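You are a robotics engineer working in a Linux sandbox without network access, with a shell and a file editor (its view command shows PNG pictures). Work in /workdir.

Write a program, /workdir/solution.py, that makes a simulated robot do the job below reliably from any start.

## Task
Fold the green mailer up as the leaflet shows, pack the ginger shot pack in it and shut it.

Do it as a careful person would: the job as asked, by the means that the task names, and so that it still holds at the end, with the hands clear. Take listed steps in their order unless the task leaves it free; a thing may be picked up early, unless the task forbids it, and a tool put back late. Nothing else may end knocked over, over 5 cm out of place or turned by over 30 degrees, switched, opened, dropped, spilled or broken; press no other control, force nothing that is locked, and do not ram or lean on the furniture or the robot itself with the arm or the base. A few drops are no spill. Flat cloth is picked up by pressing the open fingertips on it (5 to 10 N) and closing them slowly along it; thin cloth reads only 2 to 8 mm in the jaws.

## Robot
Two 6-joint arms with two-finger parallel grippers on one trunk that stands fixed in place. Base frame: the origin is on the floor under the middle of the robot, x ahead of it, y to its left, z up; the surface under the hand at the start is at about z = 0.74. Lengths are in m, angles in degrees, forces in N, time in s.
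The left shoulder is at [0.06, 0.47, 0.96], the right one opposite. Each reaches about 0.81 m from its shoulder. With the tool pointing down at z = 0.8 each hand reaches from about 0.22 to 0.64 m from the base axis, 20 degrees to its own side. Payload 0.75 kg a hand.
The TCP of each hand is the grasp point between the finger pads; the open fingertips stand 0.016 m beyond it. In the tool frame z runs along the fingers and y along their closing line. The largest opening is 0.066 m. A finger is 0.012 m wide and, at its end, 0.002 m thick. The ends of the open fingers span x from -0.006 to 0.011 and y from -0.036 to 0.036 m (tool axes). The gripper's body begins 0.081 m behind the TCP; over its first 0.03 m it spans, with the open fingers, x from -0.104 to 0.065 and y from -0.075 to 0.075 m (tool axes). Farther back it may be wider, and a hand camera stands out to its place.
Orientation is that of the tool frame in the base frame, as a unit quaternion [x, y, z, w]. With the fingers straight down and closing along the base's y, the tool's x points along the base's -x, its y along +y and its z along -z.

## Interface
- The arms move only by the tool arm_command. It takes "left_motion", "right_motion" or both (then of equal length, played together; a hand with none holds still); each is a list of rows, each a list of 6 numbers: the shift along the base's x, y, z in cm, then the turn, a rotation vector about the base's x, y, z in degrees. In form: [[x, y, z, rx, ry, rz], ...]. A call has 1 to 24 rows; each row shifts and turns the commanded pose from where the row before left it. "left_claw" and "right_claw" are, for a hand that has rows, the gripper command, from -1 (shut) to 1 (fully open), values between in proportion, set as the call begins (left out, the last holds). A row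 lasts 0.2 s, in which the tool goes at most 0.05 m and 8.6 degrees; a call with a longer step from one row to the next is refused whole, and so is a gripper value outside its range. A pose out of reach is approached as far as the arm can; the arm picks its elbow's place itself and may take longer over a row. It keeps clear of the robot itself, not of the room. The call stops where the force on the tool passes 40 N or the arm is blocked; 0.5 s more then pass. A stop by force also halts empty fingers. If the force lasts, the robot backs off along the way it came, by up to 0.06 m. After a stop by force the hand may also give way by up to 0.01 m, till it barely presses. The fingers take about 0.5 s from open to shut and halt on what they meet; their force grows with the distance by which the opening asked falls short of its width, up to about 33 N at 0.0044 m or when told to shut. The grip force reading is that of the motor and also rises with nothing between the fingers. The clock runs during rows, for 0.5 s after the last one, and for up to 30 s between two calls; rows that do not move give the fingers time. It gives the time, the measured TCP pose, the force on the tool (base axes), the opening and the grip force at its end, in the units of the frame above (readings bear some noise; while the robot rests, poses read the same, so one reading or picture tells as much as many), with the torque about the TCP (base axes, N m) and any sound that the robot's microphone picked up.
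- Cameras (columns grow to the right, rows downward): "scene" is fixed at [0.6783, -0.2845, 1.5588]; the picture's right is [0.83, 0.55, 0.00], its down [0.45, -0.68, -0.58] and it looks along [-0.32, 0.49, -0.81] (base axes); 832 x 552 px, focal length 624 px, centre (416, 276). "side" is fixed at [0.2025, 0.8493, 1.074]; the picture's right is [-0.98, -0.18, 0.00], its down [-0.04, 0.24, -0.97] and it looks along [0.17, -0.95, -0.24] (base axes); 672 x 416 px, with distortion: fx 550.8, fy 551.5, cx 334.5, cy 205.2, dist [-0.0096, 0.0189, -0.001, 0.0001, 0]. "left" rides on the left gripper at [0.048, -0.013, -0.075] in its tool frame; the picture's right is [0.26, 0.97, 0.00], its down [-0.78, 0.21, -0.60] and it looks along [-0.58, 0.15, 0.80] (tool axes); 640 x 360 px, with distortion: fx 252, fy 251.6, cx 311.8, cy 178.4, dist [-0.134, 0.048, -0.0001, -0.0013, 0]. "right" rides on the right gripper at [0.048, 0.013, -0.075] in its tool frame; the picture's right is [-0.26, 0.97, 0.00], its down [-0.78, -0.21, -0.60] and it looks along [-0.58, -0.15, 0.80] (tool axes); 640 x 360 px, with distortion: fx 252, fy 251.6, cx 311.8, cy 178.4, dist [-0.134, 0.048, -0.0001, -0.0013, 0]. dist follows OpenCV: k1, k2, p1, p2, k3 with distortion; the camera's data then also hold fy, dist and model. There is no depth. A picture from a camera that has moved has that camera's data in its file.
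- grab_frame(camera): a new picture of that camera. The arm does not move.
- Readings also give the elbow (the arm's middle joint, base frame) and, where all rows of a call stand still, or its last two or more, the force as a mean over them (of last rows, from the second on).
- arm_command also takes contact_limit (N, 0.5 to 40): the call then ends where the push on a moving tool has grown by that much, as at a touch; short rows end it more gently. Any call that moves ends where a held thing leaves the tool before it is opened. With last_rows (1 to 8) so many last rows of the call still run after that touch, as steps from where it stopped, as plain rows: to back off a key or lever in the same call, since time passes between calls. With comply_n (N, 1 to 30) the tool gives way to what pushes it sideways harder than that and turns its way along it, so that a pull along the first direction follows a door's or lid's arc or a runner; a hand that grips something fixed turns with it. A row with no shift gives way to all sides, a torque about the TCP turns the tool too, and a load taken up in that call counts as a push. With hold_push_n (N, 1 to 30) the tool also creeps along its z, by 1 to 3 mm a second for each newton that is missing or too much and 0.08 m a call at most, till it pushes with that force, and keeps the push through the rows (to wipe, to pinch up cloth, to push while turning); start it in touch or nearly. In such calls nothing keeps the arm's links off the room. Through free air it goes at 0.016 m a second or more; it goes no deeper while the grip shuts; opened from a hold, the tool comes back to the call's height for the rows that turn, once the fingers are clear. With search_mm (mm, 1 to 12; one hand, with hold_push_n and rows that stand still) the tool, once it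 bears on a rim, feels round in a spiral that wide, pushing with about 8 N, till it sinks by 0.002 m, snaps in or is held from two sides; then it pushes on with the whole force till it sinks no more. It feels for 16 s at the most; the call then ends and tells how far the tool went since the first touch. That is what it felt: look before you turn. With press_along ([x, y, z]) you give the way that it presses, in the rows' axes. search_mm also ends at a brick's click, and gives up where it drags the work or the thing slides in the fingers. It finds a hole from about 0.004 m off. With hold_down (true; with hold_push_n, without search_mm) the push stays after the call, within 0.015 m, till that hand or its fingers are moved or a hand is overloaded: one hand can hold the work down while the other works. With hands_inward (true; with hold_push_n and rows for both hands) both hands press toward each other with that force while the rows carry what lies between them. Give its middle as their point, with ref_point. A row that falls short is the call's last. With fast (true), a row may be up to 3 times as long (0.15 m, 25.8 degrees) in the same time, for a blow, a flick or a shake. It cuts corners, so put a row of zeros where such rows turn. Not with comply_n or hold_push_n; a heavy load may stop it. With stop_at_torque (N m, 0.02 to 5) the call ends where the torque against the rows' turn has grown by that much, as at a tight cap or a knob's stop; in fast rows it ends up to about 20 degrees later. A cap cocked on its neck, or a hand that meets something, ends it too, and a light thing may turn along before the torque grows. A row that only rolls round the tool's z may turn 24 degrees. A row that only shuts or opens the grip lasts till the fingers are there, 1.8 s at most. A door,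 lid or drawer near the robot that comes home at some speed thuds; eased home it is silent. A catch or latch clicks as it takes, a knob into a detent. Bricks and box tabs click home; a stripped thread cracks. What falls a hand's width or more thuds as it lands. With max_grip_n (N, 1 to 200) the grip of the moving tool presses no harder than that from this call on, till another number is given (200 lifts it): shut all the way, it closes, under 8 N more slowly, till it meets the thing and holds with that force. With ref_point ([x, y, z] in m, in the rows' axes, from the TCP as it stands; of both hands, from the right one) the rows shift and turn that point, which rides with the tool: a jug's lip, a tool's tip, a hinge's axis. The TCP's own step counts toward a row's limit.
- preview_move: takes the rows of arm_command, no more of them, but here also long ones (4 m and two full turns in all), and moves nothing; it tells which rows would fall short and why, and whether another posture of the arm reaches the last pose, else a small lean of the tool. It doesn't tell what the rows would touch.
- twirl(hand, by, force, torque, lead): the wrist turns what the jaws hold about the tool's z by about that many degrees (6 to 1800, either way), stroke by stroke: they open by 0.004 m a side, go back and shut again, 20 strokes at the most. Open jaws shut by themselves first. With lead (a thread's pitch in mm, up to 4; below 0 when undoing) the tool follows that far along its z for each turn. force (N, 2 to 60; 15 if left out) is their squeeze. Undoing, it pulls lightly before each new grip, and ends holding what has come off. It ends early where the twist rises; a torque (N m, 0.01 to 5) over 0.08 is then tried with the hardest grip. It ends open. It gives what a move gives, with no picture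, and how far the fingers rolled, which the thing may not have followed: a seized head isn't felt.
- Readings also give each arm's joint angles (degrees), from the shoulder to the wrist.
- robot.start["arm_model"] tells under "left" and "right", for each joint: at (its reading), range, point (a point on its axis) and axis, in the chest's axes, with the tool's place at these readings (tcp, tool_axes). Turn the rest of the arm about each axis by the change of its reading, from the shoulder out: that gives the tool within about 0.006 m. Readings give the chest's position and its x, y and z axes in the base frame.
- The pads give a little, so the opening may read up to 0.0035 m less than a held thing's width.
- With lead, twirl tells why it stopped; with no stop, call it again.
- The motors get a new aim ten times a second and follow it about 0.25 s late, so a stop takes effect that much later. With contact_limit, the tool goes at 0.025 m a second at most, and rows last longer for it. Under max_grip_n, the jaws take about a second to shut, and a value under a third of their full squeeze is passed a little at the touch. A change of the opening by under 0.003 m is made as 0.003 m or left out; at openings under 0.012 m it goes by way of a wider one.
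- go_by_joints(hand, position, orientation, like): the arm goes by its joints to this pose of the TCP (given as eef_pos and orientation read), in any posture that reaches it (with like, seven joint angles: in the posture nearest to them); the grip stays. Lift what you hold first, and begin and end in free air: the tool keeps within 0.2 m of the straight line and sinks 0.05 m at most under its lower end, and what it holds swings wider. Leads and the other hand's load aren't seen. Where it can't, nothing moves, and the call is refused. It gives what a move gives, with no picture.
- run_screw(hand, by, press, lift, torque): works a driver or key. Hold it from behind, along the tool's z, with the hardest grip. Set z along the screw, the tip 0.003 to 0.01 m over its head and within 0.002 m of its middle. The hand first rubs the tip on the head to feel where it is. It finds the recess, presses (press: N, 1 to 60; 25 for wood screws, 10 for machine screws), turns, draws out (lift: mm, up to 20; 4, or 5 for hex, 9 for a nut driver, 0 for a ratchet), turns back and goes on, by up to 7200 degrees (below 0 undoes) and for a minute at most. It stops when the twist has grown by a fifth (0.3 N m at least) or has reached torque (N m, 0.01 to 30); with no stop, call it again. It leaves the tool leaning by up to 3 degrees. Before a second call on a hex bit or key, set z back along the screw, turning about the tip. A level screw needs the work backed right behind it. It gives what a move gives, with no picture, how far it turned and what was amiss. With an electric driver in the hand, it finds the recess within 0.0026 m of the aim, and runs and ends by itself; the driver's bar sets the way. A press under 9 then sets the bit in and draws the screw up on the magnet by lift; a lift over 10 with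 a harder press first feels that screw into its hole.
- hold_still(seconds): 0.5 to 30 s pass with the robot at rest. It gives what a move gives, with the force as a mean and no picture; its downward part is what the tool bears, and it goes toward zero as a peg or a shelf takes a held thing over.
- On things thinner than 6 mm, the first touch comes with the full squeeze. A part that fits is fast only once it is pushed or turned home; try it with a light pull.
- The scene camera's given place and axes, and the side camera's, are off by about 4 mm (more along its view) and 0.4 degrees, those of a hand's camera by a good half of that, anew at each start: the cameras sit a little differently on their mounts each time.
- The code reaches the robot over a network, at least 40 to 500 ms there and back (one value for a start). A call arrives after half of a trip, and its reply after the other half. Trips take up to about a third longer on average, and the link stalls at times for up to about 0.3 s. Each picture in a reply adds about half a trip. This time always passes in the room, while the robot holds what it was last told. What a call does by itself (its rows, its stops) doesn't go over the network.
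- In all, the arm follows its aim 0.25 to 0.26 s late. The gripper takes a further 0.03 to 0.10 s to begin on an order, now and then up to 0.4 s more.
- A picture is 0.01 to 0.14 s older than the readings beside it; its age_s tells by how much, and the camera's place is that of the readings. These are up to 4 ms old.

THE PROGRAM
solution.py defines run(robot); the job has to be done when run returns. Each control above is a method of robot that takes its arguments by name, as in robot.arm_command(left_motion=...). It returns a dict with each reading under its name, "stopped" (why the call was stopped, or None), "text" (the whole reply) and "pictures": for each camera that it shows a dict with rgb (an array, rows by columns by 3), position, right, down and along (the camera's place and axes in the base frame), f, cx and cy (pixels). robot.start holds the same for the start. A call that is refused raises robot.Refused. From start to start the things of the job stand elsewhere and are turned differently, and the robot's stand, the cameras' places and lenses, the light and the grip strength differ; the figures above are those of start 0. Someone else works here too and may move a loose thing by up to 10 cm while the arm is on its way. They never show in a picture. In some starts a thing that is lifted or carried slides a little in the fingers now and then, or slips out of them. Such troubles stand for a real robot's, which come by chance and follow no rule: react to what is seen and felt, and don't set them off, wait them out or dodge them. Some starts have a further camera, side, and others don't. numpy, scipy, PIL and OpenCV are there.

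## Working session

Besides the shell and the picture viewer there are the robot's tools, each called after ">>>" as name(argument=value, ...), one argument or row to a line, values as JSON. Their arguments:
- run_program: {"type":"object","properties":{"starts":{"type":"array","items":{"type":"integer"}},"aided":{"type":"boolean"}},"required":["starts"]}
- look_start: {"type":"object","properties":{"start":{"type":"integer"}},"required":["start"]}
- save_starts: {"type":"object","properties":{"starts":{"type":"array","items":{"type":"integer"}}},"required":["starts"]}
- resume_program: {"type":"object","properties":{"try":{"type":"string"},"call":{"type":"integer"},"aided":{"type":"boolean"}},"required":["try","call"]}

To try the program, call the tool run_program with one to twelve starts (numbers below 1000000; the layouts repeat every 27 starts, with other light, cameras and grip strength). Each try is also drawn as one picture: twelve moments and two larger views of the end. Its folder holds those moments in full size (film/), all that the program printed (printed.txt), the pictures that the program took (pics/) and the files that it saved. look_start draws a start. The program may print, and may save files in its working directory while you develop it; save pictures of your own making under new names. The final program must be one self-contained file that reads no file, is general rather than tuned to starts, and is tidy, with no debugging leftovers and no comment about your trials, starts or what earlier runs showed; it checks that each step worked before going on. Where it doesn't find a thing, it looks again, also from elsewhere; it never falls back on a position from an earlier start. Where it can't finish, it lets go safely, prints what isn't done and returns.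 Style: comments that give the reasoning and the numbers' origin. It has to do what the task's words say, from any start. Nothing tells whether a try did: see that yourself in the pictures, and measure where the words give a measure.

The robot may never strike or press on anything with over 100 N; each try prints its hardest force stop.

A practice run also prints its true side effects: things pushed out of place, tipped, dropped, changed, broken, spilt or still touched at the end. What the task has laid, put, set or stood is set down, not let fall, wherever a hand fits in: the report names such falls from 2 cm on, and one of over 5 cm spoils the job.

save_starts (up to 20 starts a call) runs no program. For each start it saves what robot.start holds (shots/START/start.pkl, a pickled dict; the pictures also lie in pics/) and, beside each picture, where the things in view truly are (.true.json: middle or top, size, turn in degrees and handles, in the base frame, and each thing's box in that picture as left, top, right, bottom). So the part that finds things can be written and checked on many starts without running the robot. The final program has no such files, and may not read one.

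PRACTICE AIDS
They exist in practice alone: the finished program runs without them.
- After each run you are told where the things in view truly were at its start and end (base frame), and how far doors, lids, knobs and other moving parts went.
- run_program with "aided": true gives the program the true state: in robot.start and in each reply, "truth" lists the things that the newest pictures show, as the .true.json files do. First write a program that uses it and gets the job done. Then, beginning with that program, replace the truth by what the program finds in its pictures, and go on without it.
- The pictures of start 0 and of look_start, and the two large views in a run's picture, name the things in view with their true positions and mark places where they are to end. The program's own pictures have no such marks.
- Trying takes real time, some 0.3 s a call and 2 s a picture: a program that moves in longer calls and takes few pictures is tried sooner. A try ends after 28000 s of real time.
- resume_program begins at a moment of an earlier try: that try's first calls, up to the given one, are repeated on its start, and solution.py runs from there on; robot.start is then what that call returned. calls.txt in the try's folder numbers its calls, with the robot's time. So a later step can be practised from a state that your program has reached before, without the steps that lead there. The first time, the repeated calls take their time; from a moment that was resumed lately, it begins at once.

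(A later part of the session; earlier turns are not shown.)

```bash
cd /workdir; ls; ls tools runs; wc -l tools/*; cat tools/lib.py
```

```text
calib.pkl
pics
runs
shots
solution.py
start0
tools
view
runs:
003_start0
004_start26
005_start16
005_start26
006_start26
007_start26
008_start26
009_start26
010_start26
011_start26
012_start26
013_start26
014_start26
015_start26
016_start26
017_start26
018_start26
019_start26
020_start26
021_start26
022_start26
023_start26

tools:
__pycache__
cal_an.py
cal_an2.py
common.py
crop.py
dev.py
drive.py
dry.py
flatfit.py
fr_an.py
k_an.py
kin.py
last.sh
layouts.py
lg.sh
lib.py
model.py
montage.py
search.py
seq.py
shape.py
sol.sh
      0 tools/__pycache__
     29 tools/cal_an.py
     28 tools/cal_an2.py
     26 tools/common.py
     18 tools/crop.py
     54 tools/dev.py
    125 tools/drive.py
      7 tools/dry.py
     47 tools/flatfit.py
     30 tools/fr_an.py
     14 tools/k_an.py
     29 tools/kin.py
      4 tools/last.sh
     18 tools/layouts.py
      2 tools/lg.sh
    185 tools/lib.py
     41 tools/model.py
     16 tools/montage.py
     38 tools/search.py
    116 tools/seq.py
     29 tools/shape.py
     11 tools/sol.sh
    867 total
import numpy as np, pickle, cv2
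from model import true_angles, frames, polys, PANELS
from common import flat_pose
np.set_printoptions(precision=1,suppress=True,linewidth=200)
A=np.array;norm=np.linalg.norm;rad=np.radians;deg=np.degrees
L,R_='left','right';SIDE={L:1,R_:-1};OTHER={L:R_,R_:L};LET={L:'L',R_:'R'}
def expm(v): return cv2.Rodrigues(np.asarray(v,float))[0]
def logm(R):
    v=A([R[2,1]-R[1,2],R[0,2]-R[2,0],R[1,0]-R[0,1]])/2;s=norm(v);c=(np.trace(R)-1)/2
    return v*np.arctan2(s,c)/max(s,1e-12) if c>-.99 else cv2.Rodrigues(R)[0][:,0]
def quat(q): q=A(q,float);return expm(q[:3]/max(norm(q[:3]),1e-12)*2*np.arctan2(norm(q[:3]),q[3]))
def yaw(d): return expm([0,0,rad(d)])
def unit(d): return A([np.cos(rad(d)),np.sin(rad(d)),0])
DOWN=np.diag([-1.,1,-1]);PIV=A([350,0,800.]);J=[0,1,3,4,5,6];UP=A([0,0,1.]);MIR=np.diag([1.,-1,1])
def ori(tx,ty,xaz=180): return expm(rad([-ty,tx,0]))@yaw(xaz-180)@DOWN
def ori2(az,lean,xaz=None): return ori(*(unit(az)[:2]*lean),az if xaz is None else xaz)
CAL={26:{'left':([-0.94,0.12,-0.39,4.33,-1.57,-1.13],[-0.47,-2.43,-0.99],[-0.24,0.19,0.01],[-4.65,4.71,2.39],[-0.52,-0.32,0.32]),
'right':([0.72,0.03,-0.38,-2.08,0.13,-1.09],[0.36,0.12,0.29],[-0.28,-0.04,-0.01],[-1.79,-0.46,-2.],[-0.42,-0.23,-0.05])}}
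STIFF=A([160,290,290,90,140,40.])*1000
class Far(Exception): pass
class Arm:
    def __init__(s,start,h,cal):
        m=start['arm_model'][h];c=A(start['chest position']);X=A(start['chest axes']).T;s.h=h
        s.q0=rad(A(m['at'])[J]);s.pt=(A(m['point'])[J]@X.T+c)*1000;s.ax=A(m['axis'])[J]@X.T;s.ax/=norm(s.ax,axis=1)[:,None]
        s.p0=(X@m['tcp']+c)*1000;u,_,v=np.linalg.svd(X@A(m['tool_axes']).T);s.R0=u@v;s.lim=rad(A(m['range'])[J])
        s.dq=rad(cal[0]);s.bt=A(cal[3],float);s.B=expm(rad(cal[4]));s.read(start)
        s.x=np.r_[np.zeros(6),rad([0,.2,.1,.9,.6,.6]),rad([.12,1.15,.36,.12,.2,.2]),np.zeros(6)]
        s.P=np.diag(np.r_[np.zeros(6),rad([.001,.05,.15,.5,.5,.5]),rad([.03,.15,.1,.05,.08,.08]),rad([.05]*6)]**2)
        s.side=np.zeros(6);s.rebase()
    def fk(s,q,full=False):
        R=np.eye(3);t=np.zeros(3);P=[];X=[]
        for i in range(6):
            if full: P.append(R@s.pt[i]+t);X.append(R@s.ax[i])
            Ri=expm(s.ax[i]*(q[i]-s.q0[i]));t=R@(s.pt[i]-Ri@s.pt[i])+t;R=R@Ri
        p=R@s.p0+t;R=R@s.R0
        if not full: return p,R
        P=A(P);X=A(X);return p,R,np.vstack([np.cross(X,p-P).T,X.T]),P
    def ik(s,p,R,q):
        w=A([1,1,1,300,300,300.])
        for _ in range(30):
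            a,B,Jm,_=s.fk(q,True);e=np.r_[p-a,logm(R@B.T)]*w
            if np.abs(e).max()<.01: break
            M=Jm*w[:,None];d=np.linalg.solve(M.T@M+10*np.eye(6),M.T@e);q=q+d*min(1,.4/np.abs(d).max())
        return q
    def rebase(s):
        s.cmd=s.fk(s.q);s.goal=s.q.copy();s.side[:]=0;s.force=np.zeros(3)
        p,R,T,_=s.fk(s.q,True);T[3:]=R.T@T[3:]
        s.x[:6]=-T@(s.x[6:12]*s.grav(s.q)+s.x[18:])
        s.P[:6]=0;s.P[:,:6]=0;s.P[:6,:6]=T@np.diag(s.x[12:18]**2)@T.T+np.diag([3**2]*3+[.01**2]*3)
    def read(s,r):
        q=rad(A(r[s.h+'_joint angles'])[J]);a,B,Jm,_=s.fk(q,True);w=A([10]*3+[1e3]*3)
        e=np.r_[A(r[s.h+'_eef_pos'])*1000-a,logm(quat(r[s.h+'_orientation'])@B.T)]*w;M=Jm*w[:,None]
        s.q=q+np.linalg.solve(M.T@M+np.eye(6)*1500**2,M.T@e)
        s.F=A(r.get(s.h+'_mean force',r[s.h+'_contact_force']));s.width=r[s.h+'_width']*1000
    def grav(s,q):
        p,R,Jm,P=s.fk(q,True);ax=Jm[3:].T
        m=A([0,.8,.35,.4,.15,.65]);X=A([P[0],*(P[1:5]+P[2:])/2,p+R@[-10,0,-110]])
        M=np.cumsum((m[:,None]*X)[::-1],0)[::-1]-np.cumsum(m[::-1])[::-1,None]*P
        return -.0098*(M[:,1]*ax[:,0]-M[:,0]*ax[:,1])
    def true(s,q=None):
        p,R=s.fk((s.q if q is None else q)+s.dq);return s.B@(p-PIV)+PIV+s.bt,s.B@R
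    def solve(s,p,R,q): return s.ik(s.B.T@(p-s.bt-PIV)+PIV,s.B.T@R,q+s.dq)-s.dq
    def aim(s,q,side):
        push=s.fk(q,True)[2][:3].T@s.force/STIFF
        p,R=s.fk(q-s.x[6:12]*s.grav(q)-s.x[18:]+side*s.x[12:18]+push)
        return p-s.x[:3],R@expm(-s.x[3:6])
    def learn(s,moved):
        p,R,Jm,_=s.fk(s.goal,True);T=np.eye(6);T[3:,3:]=R
        H=np.hstack([np.linalg.solve(Jm,T),np.diag(s.grav(s.goal)),-np.diag(s.side),np.eye(6)])
        s.P[18:,18:]+=np.eye(6)*(rad(.03)**2+min(moved,.6)*rad(.25)**2)
        N=np.diag((rad(.05)+s.x[12:18]*(.06+(1-np.abs(s.side))*2))**2)
        K=s.P@H.T@np.linalg.inv(H@s.P@H.T+N);s.x=s.x+K@(s.q-s.goal);s.P=s.P-K@H@s.P
def boxpts(lo,hi,n=12):
    g=np.meshgrid(*[np.linspace(a,b,max(2,int((b-a)/n)+1)) for a,b in zip(lo,hi)]);return np.stack(g,-1).reshape(-1,3)
BODY=np.vstack([boxpts([-40,-77,-100],[30,77,-68]),boxpts([30,-25,-92],[63,25,-72]),boxpts([-115,-25,-140],[-40,25,-95]),boxpts([-35,-35,-230],[35,35,-100],20),boxpts([-31,-30,-68],[31,30,-50])])
def fingers(w): return A([[x,sg*(w/2+y),16-d] for d in(35,45,55,65) for sg in(1,-1) for x in np.linspace(-1.5-.44*d,7.5+.34*d,5) for y in(0,min(2.5+.44*d,24)/2,min(2.5+.44*d,24))])
TIP=A([3,0,16.])
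def corners(w=0,which=0):
    ys={0:(-w/2-2.5,w/2+2.5),1:(w/2,w/2+2.5),-1:(-w/2-2.5,-w/2)}[which];return A([[x,y,16] for x in(-1.5,7.5) for y in ys])
class Bot:
    def __init__(s,robot,st,state=None,dry=False):
        s.r=robot;s.last=robot.start;s.log=open('log.txt','w');s.rec=[];s.n=0;s.dry=dry;s.ang={}
        if state: s.n,s.arm,s.c,s.th,s.ang=state
        else:
            s.arm={h:Arm(robot.start,h,CAL[st][h]) for h in(L,R_)};s.relocate()
    def p(s,*a): print(*a,file=s.log,flush=True)
    def mark(s,name):
        pickle.dump((s.n,s.arm,s.c,s.th,s.ang),open(f'state_{name}.pkl','wb'));s.p('MARK',name,'call',s.n)
    def relocate(s):
        if s.dry and hasattr(s,"c"): return
        T={t['name']:t for t in s.last['truth']};m=T['green mailer'];s.c=A([*m['centre'][:2],.74])*1000
        a=[];b=[];F=frames({**s.ang,**true_angles(s.last['truth'])})
        s.th=m['yaw']+90
    def W(s,p,R): B=yaw(s.th);return s.c+B@p,B@R
    def Bx(s,p,R): B=yaw(s.th);return B.T@(p-s.c),B.T@R
    def wp(s,h,tip,R,off=TIP,F=(0,0,0),mirror=True):
        """waypoint: the tool's point off at tip; written for the left hand"""
        tip=A(tip,float);off=A(off,float);F=A(F,float)
        if h==R_ and mirror: tip,R,off,F=MIR@tip,MIR@R@MIR,MIR@off,MIR@F
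        return (*s.W(tip-R@off,R),yaw(s.th)@F)
    def where(s,h,off=TIP,goal=False):
        p,R=s.Bx(*s.arm[h].true(s.arm[h].goal if goal else None))
        if h==R_: p,R=MIR@p,MIR@R@MIR
        return p+R@off
    def go(s,tg,step=15,astep=5,**k):
        tg={h:(v if isinstance(v,list) else [v]) for h,v in tg.items()}
        cur={h:(*s.arm[h].true(s.arm[h].goal),s.arm[h].force) for h in tg};Q={h:[] for h in tg}
        for i in range(len(next(iter(tg.values())))):
            d={h:(tg[h][i][0]-cur[h][0],logm(tg[h][i][1]@cur[h][1].T),tg[h][i][2]-cur[h][2]) for h in tg}
            n=max(1,*[int(np.ceil(max(norm(a)/step,deg(norm(b))/astep,norm(f)/4))) for a,b,f in d.values()])
            for h in tg:
                a=s.arm[h]
                for t in np.arange(1,n+1)/n:
                    p=cur[h][0]+d[h][0]*t;q=a.solve(p,expm(d[h][1]*t)@cur[h][1],Q[h][-1][0] if Q[h] else a.goal)
                    if (q<a.lim[:,0]+.04).any() or (q>a.lim[:,1]-.04).any() or norm(a.true(q)[0]-p)>1: raise Far(f'{h} {i} {deg(q)} {p}')
                    Q[h].append((q,cur[h][2]+d[h][2]*t))
                cur[h]=tg[h][i]
        return s.play(Q,**k)
    def goq(s,tg,**k):
        q1={h:s.arm[h].solve(*tg[h][:2],s.arm[h].solve(tg[h][0],DOWN,s.arm[h].q0)) for h in tg}
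        n=int(max(deg(np.abs(q1[h]-s.arm[h].goal))@[1,1.5,1,.7,.7,.7] for h in tg)/7)+1
        return s.play({h:[(q,np.zeros(3)) for q in np.linspace(s.arm[h].goal,q1[h],n+1)[1:]] for h in tg},**k)
    def clearance(s,Q):
        from scipy.spatial import cKDTree
        N=len(next(iter(Q.values())));out=dict(table=999,hands=999,reach=0,wrist=999);card={L:(999,''),R_:(999,'')};a0=getattr(s,'ang0',s.ang);s.ang0=dict(s.ang)
        for i in [*range(0,N,2),N-1]:
            pts=[];nm=[];t=(i+1)/N
            for k,P in polys({k:v*t+a0.get(k,0)*(1-t) for k,v in s.ang.items()}).items():
                e=np.vstack([np.linspace(a,b,int(norm(a-b)/6)+2) for a,b in zip(P,np.roll(P,-1,0))]);pts+=[P.mean(0)+(e-P.mean(0))*t for t in(1,.8,.6,.4,.2)];nm+=[k]*5*len(e)
            tree=cKDTree(np.vstack(pts)@yaw(s.th).T+s.c);P={}
            for h,a in s.arm.items():
                q=Q[h][i][0] if h in Q else a.goal;p,R=a.true(q);P[h]=np.vstack([BODY,fingers(a.width)])@R.T+p
                d,j=tree.query(P[h]);m=d.argmin();card[h]=min(card[h],(d[m],nm[j[m]]+('*' if m>=len(BODY) else '')))
                if h in Q:
                    X=a.fk(q,True)[3];out['reach']=max(out['reach'],norm(X[4]-X[1]));out['table']=min(out['table'],P[h][:len(BODY),2].min()-740);out['wrist']=min(out['wrist'],abs(deg(q[4])))
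                    low=P[h][P[h][:,2]<840];out['minx']=min(out.get('minx',999),low[:,0].min() if len(low) else 999)
            out['hands']=min(out['hands'],cKDTree(P[L]).query(P[R_])[0].min())
        return ' '.join(f'{k} {v:.0f}' for k,v in out.items())+' '+' '.join(f'{h[0]}:{v[1]} {v[0]:.0f}' for h,v in card.items())
    def play(s,Q,still=1,free=True,claw={},tag=None,**k):
        N=len(next(iter(Q.values())));q0={h:s.arm[h].goal for h in Q};size=int(np.ceil((N+still)/np.ceil((N+still)/24)))
        if s.dry:
            for h,v in claw.items(): s.arm[h].width=33*(v+1)
            s.p(tag,*[h[0] for h in Q],N,s.clearance(Q),*[' '.join(f'{v:.0f}' for v in deg(Q[h][-1][0])[3:]) for h in Q])
            for h in Q: a=s.arm[h];a.goal,a.force=Q[h][-1];a.q=a.goal
            return s.last
        Q={h:Q[h]+[Q[h][-1]]*still for h in Q}
        for i in range(0,N+still,size):
            args={}
            for h in Q:
                a=s.arm[h];rows=[]
                for q,a.force in Q[h][i:i+size]:
                    a.side=np.clip(a.side+(q-a.goal)/rad(.12),-1,1);a.goal=q
                    p,R=a.aim(q,a.side);rows.append([*((p-a.cmd[0])/10),*deg(logm(R@a.cmd[1].T))]);a.cmd=(p,R)
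                args[h+'_motion']=A(rows).round(5).tolist()
                if h in claw: args[h+'_claw']=claw[h]
            s.last=r=s.r.arm_command(**args,**k);s.n+=1
            for a in s.arm.values(): a.read(r)
            s.rec.append(dict(kind='move',n=s.n,args=args,goal={h:a.goal for h,a in s.arm.items()},read={a:b for a,b in r.items() if a!='pictures'}))
            for key,v in r.items():
                if any(w in key for w in('sound','reach','heard','clear','held')): s.p('  NOTE',s.n,key,v)
            if r['stopped']:
                s.p('STOP',s.n,r['stopped'])
                for h in Q: s.arm[h].rebase()
                return r
        for h in Q:
            if still and (free is True or free==h) and not s.arm[h].force.any(): s.arm[h].learn(np.abs(s.arm[h].goal-q0[h]).max())
        if tag is not None and not getattr(s,'quiet',0): s.show(list(Q),tag)
        return r
    def shot(s,*cams):
        for cam in cams:
            if s.dry: return
            r=s.r.grab_frame(camera=cam);s.n+=1;p=r['pictures'][cam];s.last['truth']=r.get('truth')
            s.rec.append(dict(kind='pic',n=s.n,cam=cam,pic=p,truth=r.get('truth'),read={a:b for a,b in s.last.items() if a not in('pictures','truth')}))
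        return p
    def wait(s,t):
        if not s.dry: s.last=s.r.hold_still(seconds=t);s.n+=1
    def show(s,hs,tag=''):
        T={t['name']:t for t in s.last['truth']};m=T.get('green mailer');f=lambda v:','.join(f'{x:.1f}' for x in v);g=lambda v:','.join(f'{x:.0f}' for x in v)
        an=true_angles(s.last['truth']);s.seen=getattr(s,'seen',{});ch={k:v for k,v in an.items() if abs(v-s.seen.get(k,0))>1.5};s.seen.update(ch)
        s.p(s.n,tag,*[f'{h[0]}({g(s.where(h))}) e({f(s.where(h)-s.where(h,goal=True))}) F({g(s.arm[h].F)})' for h in hs],'|',m and f"{g(yaw(s.th).T@(A(m['centre'])*1000-s.c))} {m['yaw']+90-s.th:.0f} {m['tilt']}",' '.join(f'{k}={v:.0f}' for k,v in ch.items()))
    def save(s): pickle.dump(s.rec,open('rec.pkl','wb'))
class Fake:
    def __init__(s,st):
        import common
        s.start=common.start(st);s.start['truth']=list(common.truth(st).values())wc: tools/__pycache__: Is a directory
```

```bash
cd /workdir; cat tools/seq.py; cat tools/model.py; cat tools/dry.py tools/sol.sh tools/lg.sh tools/crop.py tools/search.py
```

```text
from lib import *
def support(R,d,C):
    """the tip's corner that leads in the direction d"""
    v=C@R.T@d;return C[v>v.max()-.3].mean(0)
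def hold(b,h,X,Y,R=None,force=12):
    R=ori2(125,32) if R is None else R;low=support(R,-UP,corners())
    b.go({h:b.wp(h,[X,Y,70],R,low)},step=30,claw={h:-1},tag='over')
    b.go({h:b.wp(h,[X,Y,20],R,low)});b.go({h:b.wp(h,[X,Y,7],R,low)},step=6)
    b.go({h:b.wp(h,[X,Y,3],R,low,F=(0,0,-force))},step=3,tag='hold')
def unhold(b,h,back=(0,0,70),R2=None):
    p,R=b.arm[h].true(b.arm[h].goal);v=yaw(b.th)@(A(back)*[1,SIDE[h],1])
    R2=R if R2 is None else b.wp(h,[0,0,0],R2)[1]
    b.go({h:[(p+[0,0,10],R,np.zeros(3)),(p+v,R2,np.zeros(3))]},tag='unhold')
def swing(pivot,out,a,flat):
    """where a point of a flat panel goes as it turns up by a about the hinge through pivot; out points from the hinge to the panel"""
    M=expm(np.cross(out,UP)*rad(a));return pivot+M@(A(flat,float)-pivot),M

def truth(b,k,guess):
    if b.dry: b.ang[k]=guess
    else: b.ang.update(true_angles(b.last['truth']))
    return b.ang.get(k,guess)
def shift(b,h,v,tag=None,**k):
    p,R=b.arm[h].true(b.arm[h].goal);b.go({h:(p+yaw(b.th)@(A(v)*[1,SIDE[h],1]),R,np.zeros(3))},tag=tag,**k)
def give(b,h,F):
    """how far the free tip would move under the push F"""
    a=b.arm[h];Jm=a.fk(a.goal,True)[2][:3];M=yaw(b.th)@np.diag([1,SIDE[h],1]);return M.T@Jm@(Jm.T@M@F/STIFF)
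def catch(b,h,e,d,R,N):
    """set the pad of the open finger against the edge point e, down on the table"""
    C=corners(66,1 if R[:,1]@d<0 else -1);lead=support(R,d,C);lift=(R@lead)[2]-(C@R.T)[:,2].min();e=A(e,float)+UP*lift
    b.go({h:b.wp(h,e-d*22+UP*45,R,lead)},step=30,claw={h:1})
    b.go({h:b.wp(h,e-d*20+UP*15,R,lead)})
    b.go({h:b.wp(h,e-d*14+UP*5,R,lead)},step=5)
    b.go({h:b.wp(h,e-d*6+UP*2,R,lead)},step=4,tag='near')
    b.go({h:[b.wp(h,e+UP*.3,R,lead),b.wp(h,e+UP*.3,R,lead,F=d*N)]},step=3,tag='edge')
    b.go({h:b.wp(h,e,R,lead,F=d*N-UP*5)},step=3,tag='seat')
    b.p(f'  stall {(b.where(h,lead)-e)@d:.1f} z {(b.where(h,lead)-e)[2]:.1f} free {give(b,h,d*N)@d:.1f}')
    if not b.dry: e=e+d*np.clip((b.where(h,lead)-e)@d,-3,1)
    return e,lead
def tool(az,lean,xaz): return ori2(az,lean,xaz)
def lerp(a,table):
    T=A(table,float);return [np.interp(a,T[:,0],c) for c in T.T[1:]]
class Fold:
    """a panel's edge point e that turns about the hinge through piv"""
    def __init__(s,b,h,name,piv,out,e,d): s.b,s.h,s.name,s.piv,s.out,s.e,s.d=b,h,name,A([*piv,1.4]),unit(out),A([*e,0.]),unit(d)
    def lift(s,R,top,N=4.5,turn=.55):
        b,h=s.b,s.h;e,lead=catch(b,h,s.e,s.d,R,N);ax=np.cross(s.out,UP)
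        def at(a,N=0,gap=0):
            p,M=swing(s.piv,s.out,a,e+s.out*gap);return b.wp(h,p,expm(ax*rad(a*turn))@R,lead,F=M@s.d*N)
        b.ang[s.name]=top;b.go({h:[at(a,N) for a in np.linspace(0,top,9)[1:]]},step=8,tag='lifted')
        b.ang[s.name]=top/3;b.go({h:[at(top*t,0,k) for t,k in((.9,2),(.6,6),(.3,10))]},tag='down')
    def at(s,a,R,w,N=0,gap=0,depth=15,side=0):
        hor=-s.out*np.sin(rad(max(a,60)))-UP*np.cos(rad(max(a,60)))*-1*(a>90)
        lead=support(R,hor,corners(w,(1 if R[:,1]@s.d<0 else -1) if w else 0));p,M=swing(s.piv,s.out,a,s.e+s.out*gap+np.cross(UP,s.out)*side)
        psi=rad(max(a,np.degrees(np.arccos(-R[:,2]@s.out))+(0 if w else 21)));p=p-depth*(s.out*np.cos(psi)+UP*np.sin(psi))
        p[2]=max(p[2],1+(R@lead)[2]-(corners(w)@R.T)[:,2].min());return s.b.wp(s.h,p,R,lead,F=M@s.d*N)
    def push(s,table,w,stops,N,back=None):
        """table: angle, lean x, lean y, xaz, depth, side"""
        b,h=s.b,s.h;a0=stops[0]
        def at(a,N=0,gap=0): tx,ty,xaz,depth,side=lerp(a,table);return s.at(a,ori(tx,ty,xaz),w,N,gap,depth,side)
        p,R,_=at(a0,gap=12);s.last=at
        b.go({h:(p+UP*30,R,_)},step=30,claw={h:w/33-1});b.go({h:at(a0,gap=12)},step=8,tag='low');b.go({h:[at(a0),at(a0,N)]},step=4,tag='edge',free=False)
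        s.run(stops,N)
    def run(s,stops,N=0,gap=0,step=10):
        b,h=s.b,s.h
        for a0,a1 in zip(stops,stops[1:]):
            b.ang[s.name]=a1;b.go({h:[s.last(a,np.interp(a,[30,75],[N,0]),gap) for a in np.linspace(a0,a1,int(abs(a1-a0)/8)+2)[1:]]},step=step,tag=a1,free=False)
def drag(b,c,th,Y=135,force=6):
    b.relocate();R=ori2(115,15,115);low=support(R,-UP,corners());both=lambda z,F=0:{h:b.wp(h,[-10,Y,z],R,low,F=(0,0,-F)) for h in SIDE}
    b.go(both(70),step=30,claw={L:-1,R_:-1},tag='over');b.go(both(20));b.go(both(7),step=6);b.go(both(3,force),step=3,tag='press')
    c0,t0=b.c.copy(),b.th;c=A([*c,740.]);n=int(max(norm(c-c0)/10,abs(th-t0)/3))+1;P={h:[] for h in SIDE}
    for t in np.arange(1,n+1)/n:
        b.c,b.th=c0+(c-c0)*t,t0+(th-t0)*t
        for h,w in both(3,force).items(): P[h].append(w)
    b.go(P,tag='dragged');b.go({h:[both(13)[h],both(70)[h]] for h in SIDE},tag='up')
    if not b.dry: b.relocate()
def back_wall(b):
    h=L;o=R_;b.go({h:b.wp(h,[150,170,150],ori(0,10,110))},step=30,claw={h:1})
    hold(b,o,-25,25,ori2(145,35,150),force=15);b.relocate()
    f=Fold(b,h,'back',(52.5,0),0,(189,93),195)
    f.lift(ori(0,18,118),30,N=4)
    f.push([(45,0,18,118,17,0),(90,5,18,92,17,0)],66,[truth(b,'back',5),30,60,92],3.5)
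    f.run([92,60],gap=2);f.run([60,40],gap=12);b.ang['back']=37;shift(b,h,(0,60,10),'off')
    unhold(b,o,(-60,20,60),ori2(150,15,200));b.mark('a')
def front_wall(b):
    h=R_;o=L;b.go({h:b.wp(h,[-90,60,80],ori(-8,12,270))},step=30,claw={h:1})
    hold(b,o,28,10,ori(18,28,180),force=16);b.relocate()
    f=Fold(b,h,'front',(-52.5,0),180,(-100.3,40),0)
    f.lift(ori(-12,8,270),40,N=6,turn=.45)
    f.push([(30,-15,10,270,14,0),(90,-15,12,270,14,0)],66,[truth(b,'front',18),50,88],3)
    f.run([88,42],gap=8);b.ang['front']=42;shift(b,h,(-8,0,45),'off')
    f.push([(45,-16,14,270,10,0),(100,-18,18,270,9,0),(150,-18,20,270,8,0)],0,[truth(b,'front',45),90,130,150],1)
    b.wait(6);b.shot('side');f.run([150,100],step=15);f.run([100,80],gap=4);b.ang['front']=85;shift(b,h,(-10,20,45),'off');b.shot('side');unhold(b,o,(0,120,70));b.mark('b')
def back_wall2(b):
    h=L;o=R_;b.go({o:b.wp(o,[-30,165,90],ori(0,15,200))},step=25)
    hold(b,o,-10,165,ori2(90,25,110),force=18);b.relocate();f=Fold(b,h,'back',(52.5,0),0,(244,40),180)
    f.push([(40,12,18,150,17,0),(70,24,14,170,17,0),(95,28,12,180,20,-25),(126,16,12,180,25,-35),(131,16,12,180,95,-35),(136,16,12,180,152,-30),(170,8,12,180,152,-30)],0,[truth(b,'back',37),70,95,126,131,136,152],1)
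    b.wait(6);b.shot('side')
    f.run([152,136],step=15)
    b.ang['back']=84;b.go({h:[b.wp(h,[50,15,40],ori(28,10,180)),b.wp(h,[75,25,50],ori(32,10,180)),b.wp(h,[115,60,70],ori(28,15,180)),b.wp(h,[90,190,110],ori(10,15,180))]},tag='away');b.shot('side')
    unhold(b,o,(0,0,60));b.mark('c')
def ear(b,h,fb,R,top,z=18):
    """fb: -1 the front ear, 1 the back ear"""
    name=('fear' if fb<0 else 'bear')+LET[h];piv=A([52.5*fb,85,0])
    def at(g,r,gap=0):
        u=unit(90+fb*g);n=unit(90+fb*(g+90))
        C=np.vstack([corners(),[[x,y,16-d] for d in range(4,40,4) for x in(-1.5-.44*d,7.5+.34*d) for y in(-2.5-.44*d,2.5+.44*d)]]);V=(C-TIP)@R.T
        lead=(V[V[:,2]+z<35]@n).max();return b.wp(h,piv+u*r-n*(1.5+lead+gap)+UP*z,R)
    p,Rw,F=at(0,39,10);b.go({h:(p+UP*50+yaw(b.th)@[0,15*SIDE[h],0],Rw,F)},step=30,claw={h:-1},tag='over');b.go({h:at(0,39,10)},tag='low')
    for g0,g1 in((0,45),(45,90),(90,125),(125,top)):
        b.ang[name]=g1;b.go({h:[at(g,37) for g in np.linspace(g0,g1,6)[1:]]},step=8,tag=g1,free=False)
    b.wait(4);b.shot('side');b.ang[name]=85
    b.go({h:[at(g,37,k) for g,k in((top-20,0),(top-40,0),(95,0),(80,3))]},tag='back');shift(b,h,(-15,20,50),'off')
def ears(b,h):
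    o=OTHER[h];b.go({h:b.wp(h,[-10,175,80],ori(0,5,90))},step=25);b.go({h:b.wp(h,[0,150,80],ori(-22,5,15))},step=25)
    hold(b,o,-10,165,ori(0,20,150),force=16);b.relocate()
    ear(b,h,1,ori(-24,7,5),150);ear(b,h,-1,ori(-9,6,15),152);b.go({h:b.wp(h,[-20,170,80],ori(0,10,120))},step=25);unhold(b,o,(0,0,70));b.mark('d'+LET[h])
import numpy as np, cv2
from kin import rodr
def _sym(half): return half+[(x,-y) for x,y in half[::-1]]
PANELS={}  # name: (parent, pivot, axis, outline)  flat coordinates in mm
PANELS['base']=(None,(0,0),(0,0),_sym([(52.5,88.2),(-52.5,88.2)]))
PANELS['front']=('base',(-52.5,0),(0,1),_sym([(-52.5,85),(-100.3,85),(-100.3,10.5),(-92.8,7.5),(-89.8,0.01)]))
PANELS['back']=('base',(52.5,0),(0,-1),_sym([(100.6,85),(52.5,85)]))
PANELS['lid']=('back',(100.6,0),(0,-1),_sym([(202.3,77.2),(100.6,77.2)]))
PANELS['tuck']=('lid',(202.3,0),(0,-1),_sym([(244.2,52),(242.7,60),(238.3,66.5),(232,70.8),(224,72.4),(202.3,72.4)]))
for n,s in(('L',1),('R',-1)):
    m=lambda P,sx=1:[(x*sx,y*s) for x,y in P]
    ear=[(98,85),(96,108.5),(81.7,132.6),(59,132.6),(56,129),(56,85)]
    PANELS['bear'+n]=('back',(0,85*s),(s,0),m(ear))
    PANELS['fear'+n]=('front',(0,85*s),(s,0),m(ear,-1))
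    PANELS['outer'+n]=('base',(0,88.2*s),(s,0),m([(53.5,88.2),(53.5,136.2),(-53.5,136.2),(-53.5,88.2)]))
    PANELS['top'+n]=('outer'+n,(0,136.2*s),(s,0),m([(50.3,136.2),(49.8,143.1),(-49.8,143.1),(-50.3,136.2)]))
    PANELS['inner'+n]=('top'+n,(0,143.1*s),(s,0),m([(49.8,143.1),(46.3,187.7),(-46.3,187.7),(-49.8,143.1)]))
    PANELS['wing'+n]=('lid',(0,77.2*s),(s,0),m([(194.7,77.2),(180.9,115.4),(146,115.4),(125.4,104),(112.7,94.6),(105.2,84.5),(102,77.2)]))
ZH=1.4
def frames(ang):
    F={}
    for k,(par,pv,ax,_) in PANELS.items():
        if par is None: F[k]=(np.eye(3),np.zeros(3));continue
        R0,t0=F[par];R=rodr((*ax,0),np.radians(ang.get(k,0)));c=np.array([*pv,ZH])
        F[k]=(R0@R,R0@(c-R@c)+t0)
    return F
def polys(ang,z=ZH):
    F=frames(ang);return {k:np.c_[np.array(v[3]),np.full(len(v[3]),z)]@F[k][0].T+F[k][1] for k,v in PANELS.items()}
TN={'front':'front wall','back':'back wall','lid':'lid','tuck':'tuck flap'}
for n,w in(('L','left'),('R','right')):
    TN.update({'bear'+n:w+' back ear','fear'+n:w+' front ear','outer'+n:w+' outer wall','top'+n:w+' wall top','inner'+n:w+' inner wall','wing'+n:w+' lid wing'})
def true_angles(things):
    T={t['name']:t for t in things};return {k:T['green mailer '+v]['now'] for k,v in TN.items() if 'green mailer '+v in T}
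def draw(img,cam,c,th,ang,project,col=(255,255,0)):
    R=rodr((0,0,1),th)
    for k,P in polys(ang).items():
        P=np.vstack([np.linspace(a,b,6) for a,b in zip(P,np.roll(P,-1,0))])/1000@R.T+np.r_[c[:2],.74]
        d=P-cam['position'];ok=(d@cam['along'])/np.linalg.norm(d,axis=1)>.5
        uv=project(cam,P)
        for i in range(len(P)-1):
            if ok[i] and ok[i+1]: cv2.line(img,tuple((uv[i]*8).astype(int).tolist()),tuple((uv[i+1]*8).astype(int).tolist()),col,1,cv2.LINE_AA,3)
import sys,os; sys.path.insert(0,'/workdir/tools');os.chdir('/tmp')
from seq import *
b=Bot(Fake(26),26,dry=True)
if os.environ.get('S'): exec(os.environ['S'])
try:
    for f in sys.argv[1:]: b.p('==',f);eval(f if '(' in f else f+'(b)')
finally: print(open('log.txt').read())
#!/bin/bash
# sol.sh "stages" [run mark]
st="None"; [ -n "$2" ] && st="pickle.load(open('/workdir/runs/$2/state_$3.pkl','rb'))" && grep "MARK $3 " /workdir/runs/$2/log.txt
cat > /workdir/solution.py <<E
import sys; sys.path.insert(0,'/workdir/tools')
from seq import *
def run(robot):
    b=Bot(robot,26,$st)
    try: $1
    finally: b.save()
E
#!/bin/bash
/workdir/tools/last.sh ${1:-130} 0 | grep -vE "^[0-9]+ (over|low|off|near|seat|up|unhold|beside) .*\| [-0-9, ]*$" | sed -E 's/ F\([^)]*\)//g'
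# crop.py run scale cols names... : crops around the mailer's true centre
import sys,cv2,glob,json,numpy as np
sys.path.insert(0,'/workdir/tools')
from common import project
d=sorted(glob.glob(f'/workdir/runs/{sys.argv[1]}*'))[-1] if sys.argv[1]!='-' else sorted(glob.glob('/workdir/runs/*'))[-1]
sc=float(sys.argv[2]);cols=int(sys.argv[3]);f=[x for x in sorted(glob.glob(d+'/pics/*.png')) if '/000_' not in x]
sel=sys.argv[4:]
f=[x for x in f if any(s in x.split('/')[-1] for s in sel)] if sel else f[-cols*2:]
T=[]
for x in f:
    im=cv2.imread(x);j=json.load(open(x[:-4]+'.json'))
    if 'side' in x or 'scene' in x:
        P=np.array([.36,.05,.79])-j['position'];z=P@j['along'];u=j['cx']+j['f']*(P@j['right'])/z;v=j['cy']+j['f']*(P@j['down'])/z
        s=sc*z/j['f']*900;im=cv2.warpAffine(im,np.array([[s,0,sc*200-u*s],[0,s,sc*150-v*s]]),(int(sc*400),int(sc*300)),flags=cv2.INTER_CUBIC)
    else: im=cv2.resize(im,(int(sc*400),int(sc*225)));im=cv2.copyMakeBorder(im,0,int(sc*300)-im.shape[0],0,0,0)
    im=np.clip(255*(im/255.)**.7,0,255).astype(np.uint8);cv2.putText(im,x.split('/')[-1],(2,12),0,.45,(0,255,255));T.append(im)
while len(T)%cols: T.append(T[0]*0)
cv2.imwrite('/workdir/view/a.png',np.vstack([np.hstack(T[i:i+cols]) for i in range(0,len(T),cols)]));print([x.split('/')[-1] for x in f])
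import sys,os; sys.path.insert(0,'/workdir/tools');os.chdir('/tmp')
from seq import *
from scipy.spatial import cKDTree
b=Bot(Fake(26),26,dry=True);b.c=A([385,50,740.]);b.th=0
def cloud(angs,skip=()):
    pts=[]
    for ang in angs:
        for k,P in polys(ang).items():
            if k in skip: continue
            e=np.vstack([np.linspace(a,c,int(norm(a-c)/5)+2) for a,c in zip(P,np.roll(P,-1,0))]);pts+=[P.mean(0)+(e-P.mean(0))*t for t in np.linspace(1,.1,8)]
    return np.vstack(pts)
def points(h,tip,R,w=0,off=TIP):
    p,Rw,_=b.wp(h,tip,R,off);p,Rw=b.Bx(p,Rw);return np.vstack([BODY,fingers(w)])@Rw.T+p
def search(h,tip,angs,ok=lambda R:True,w=0,other=None,skip=(),off=TIP,lim=45,n=6,xs=range(0,360,15),cap=25):
    T1=cKDTree(cloud(angs));T2=cKDTree(cloud(angs,skip));T3=cKDTree(other) if other is not None else None;res=[];a=b.arm[h];nb=len(BODY)
    for tx in range(-lim,lim+1,5):
        for ty in range(-lim,lim+1,5):
            if np.hypot(tx,ty)>lim+1: continue
            for xaz in xs:
                R=ori(tx,ty,xaz)
                if not ok(R): continue
                t=tip(R) if callable(tip) else tip;P=points(h,t,R,w,off);c=P[:nb,2].min()
                if c<8: continue
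                Wp=P@yaw(b.th).T+b.c;low=Wp[Wp[:,2]<850]
                if len(low): c=min(c,low[:,0].min()-180)
                c=min(c,cap,T2.query(P[nb:],distance_upper_bound=30)[0].min()*1.5)
                if c>6: c=min(c,T1.query(P[:nb:2],distance_upper_bound=30)[0].min())
                if c>6 and T3: c=min(c,T3.query(P[::2],distance_upper_bound=50)[0].min()-8)
                if c>6: res.append((c,tx,ty,xaz,t))
    res.sort(key=lambda r:-r[0]+np.hypot(r[1],r[2])*.05);out={}
    for c,tx,ty,xaz,t in res:
        if xaz//30 in out: continue
        p,R,_=b.wp(h,t,ori(tx,ty,xaz),off);q=a.solve(p,R,a.solve(p,DOWN,a.q0));q[5]=(q[5]+np.pi)%(2*np.pi)-np.pi
        X=a.fk(q,True)[3]
        if norm(a.true(q)[0]-p)>1 or abs(deg(q[5]))>165 or deg(q[4])<14 or deg(q[4])>110 or norm(X[4]-X[1])>570: continue
        out[xaz//30]=f'[{tx},{ty},{xaz}] c{c:.0f} J({" ".join(f"{v:.0f}" for v in deg(q[3:]))})'
        if len(out)>=n: break
    print('  '+'; '.join(out.values()))
```

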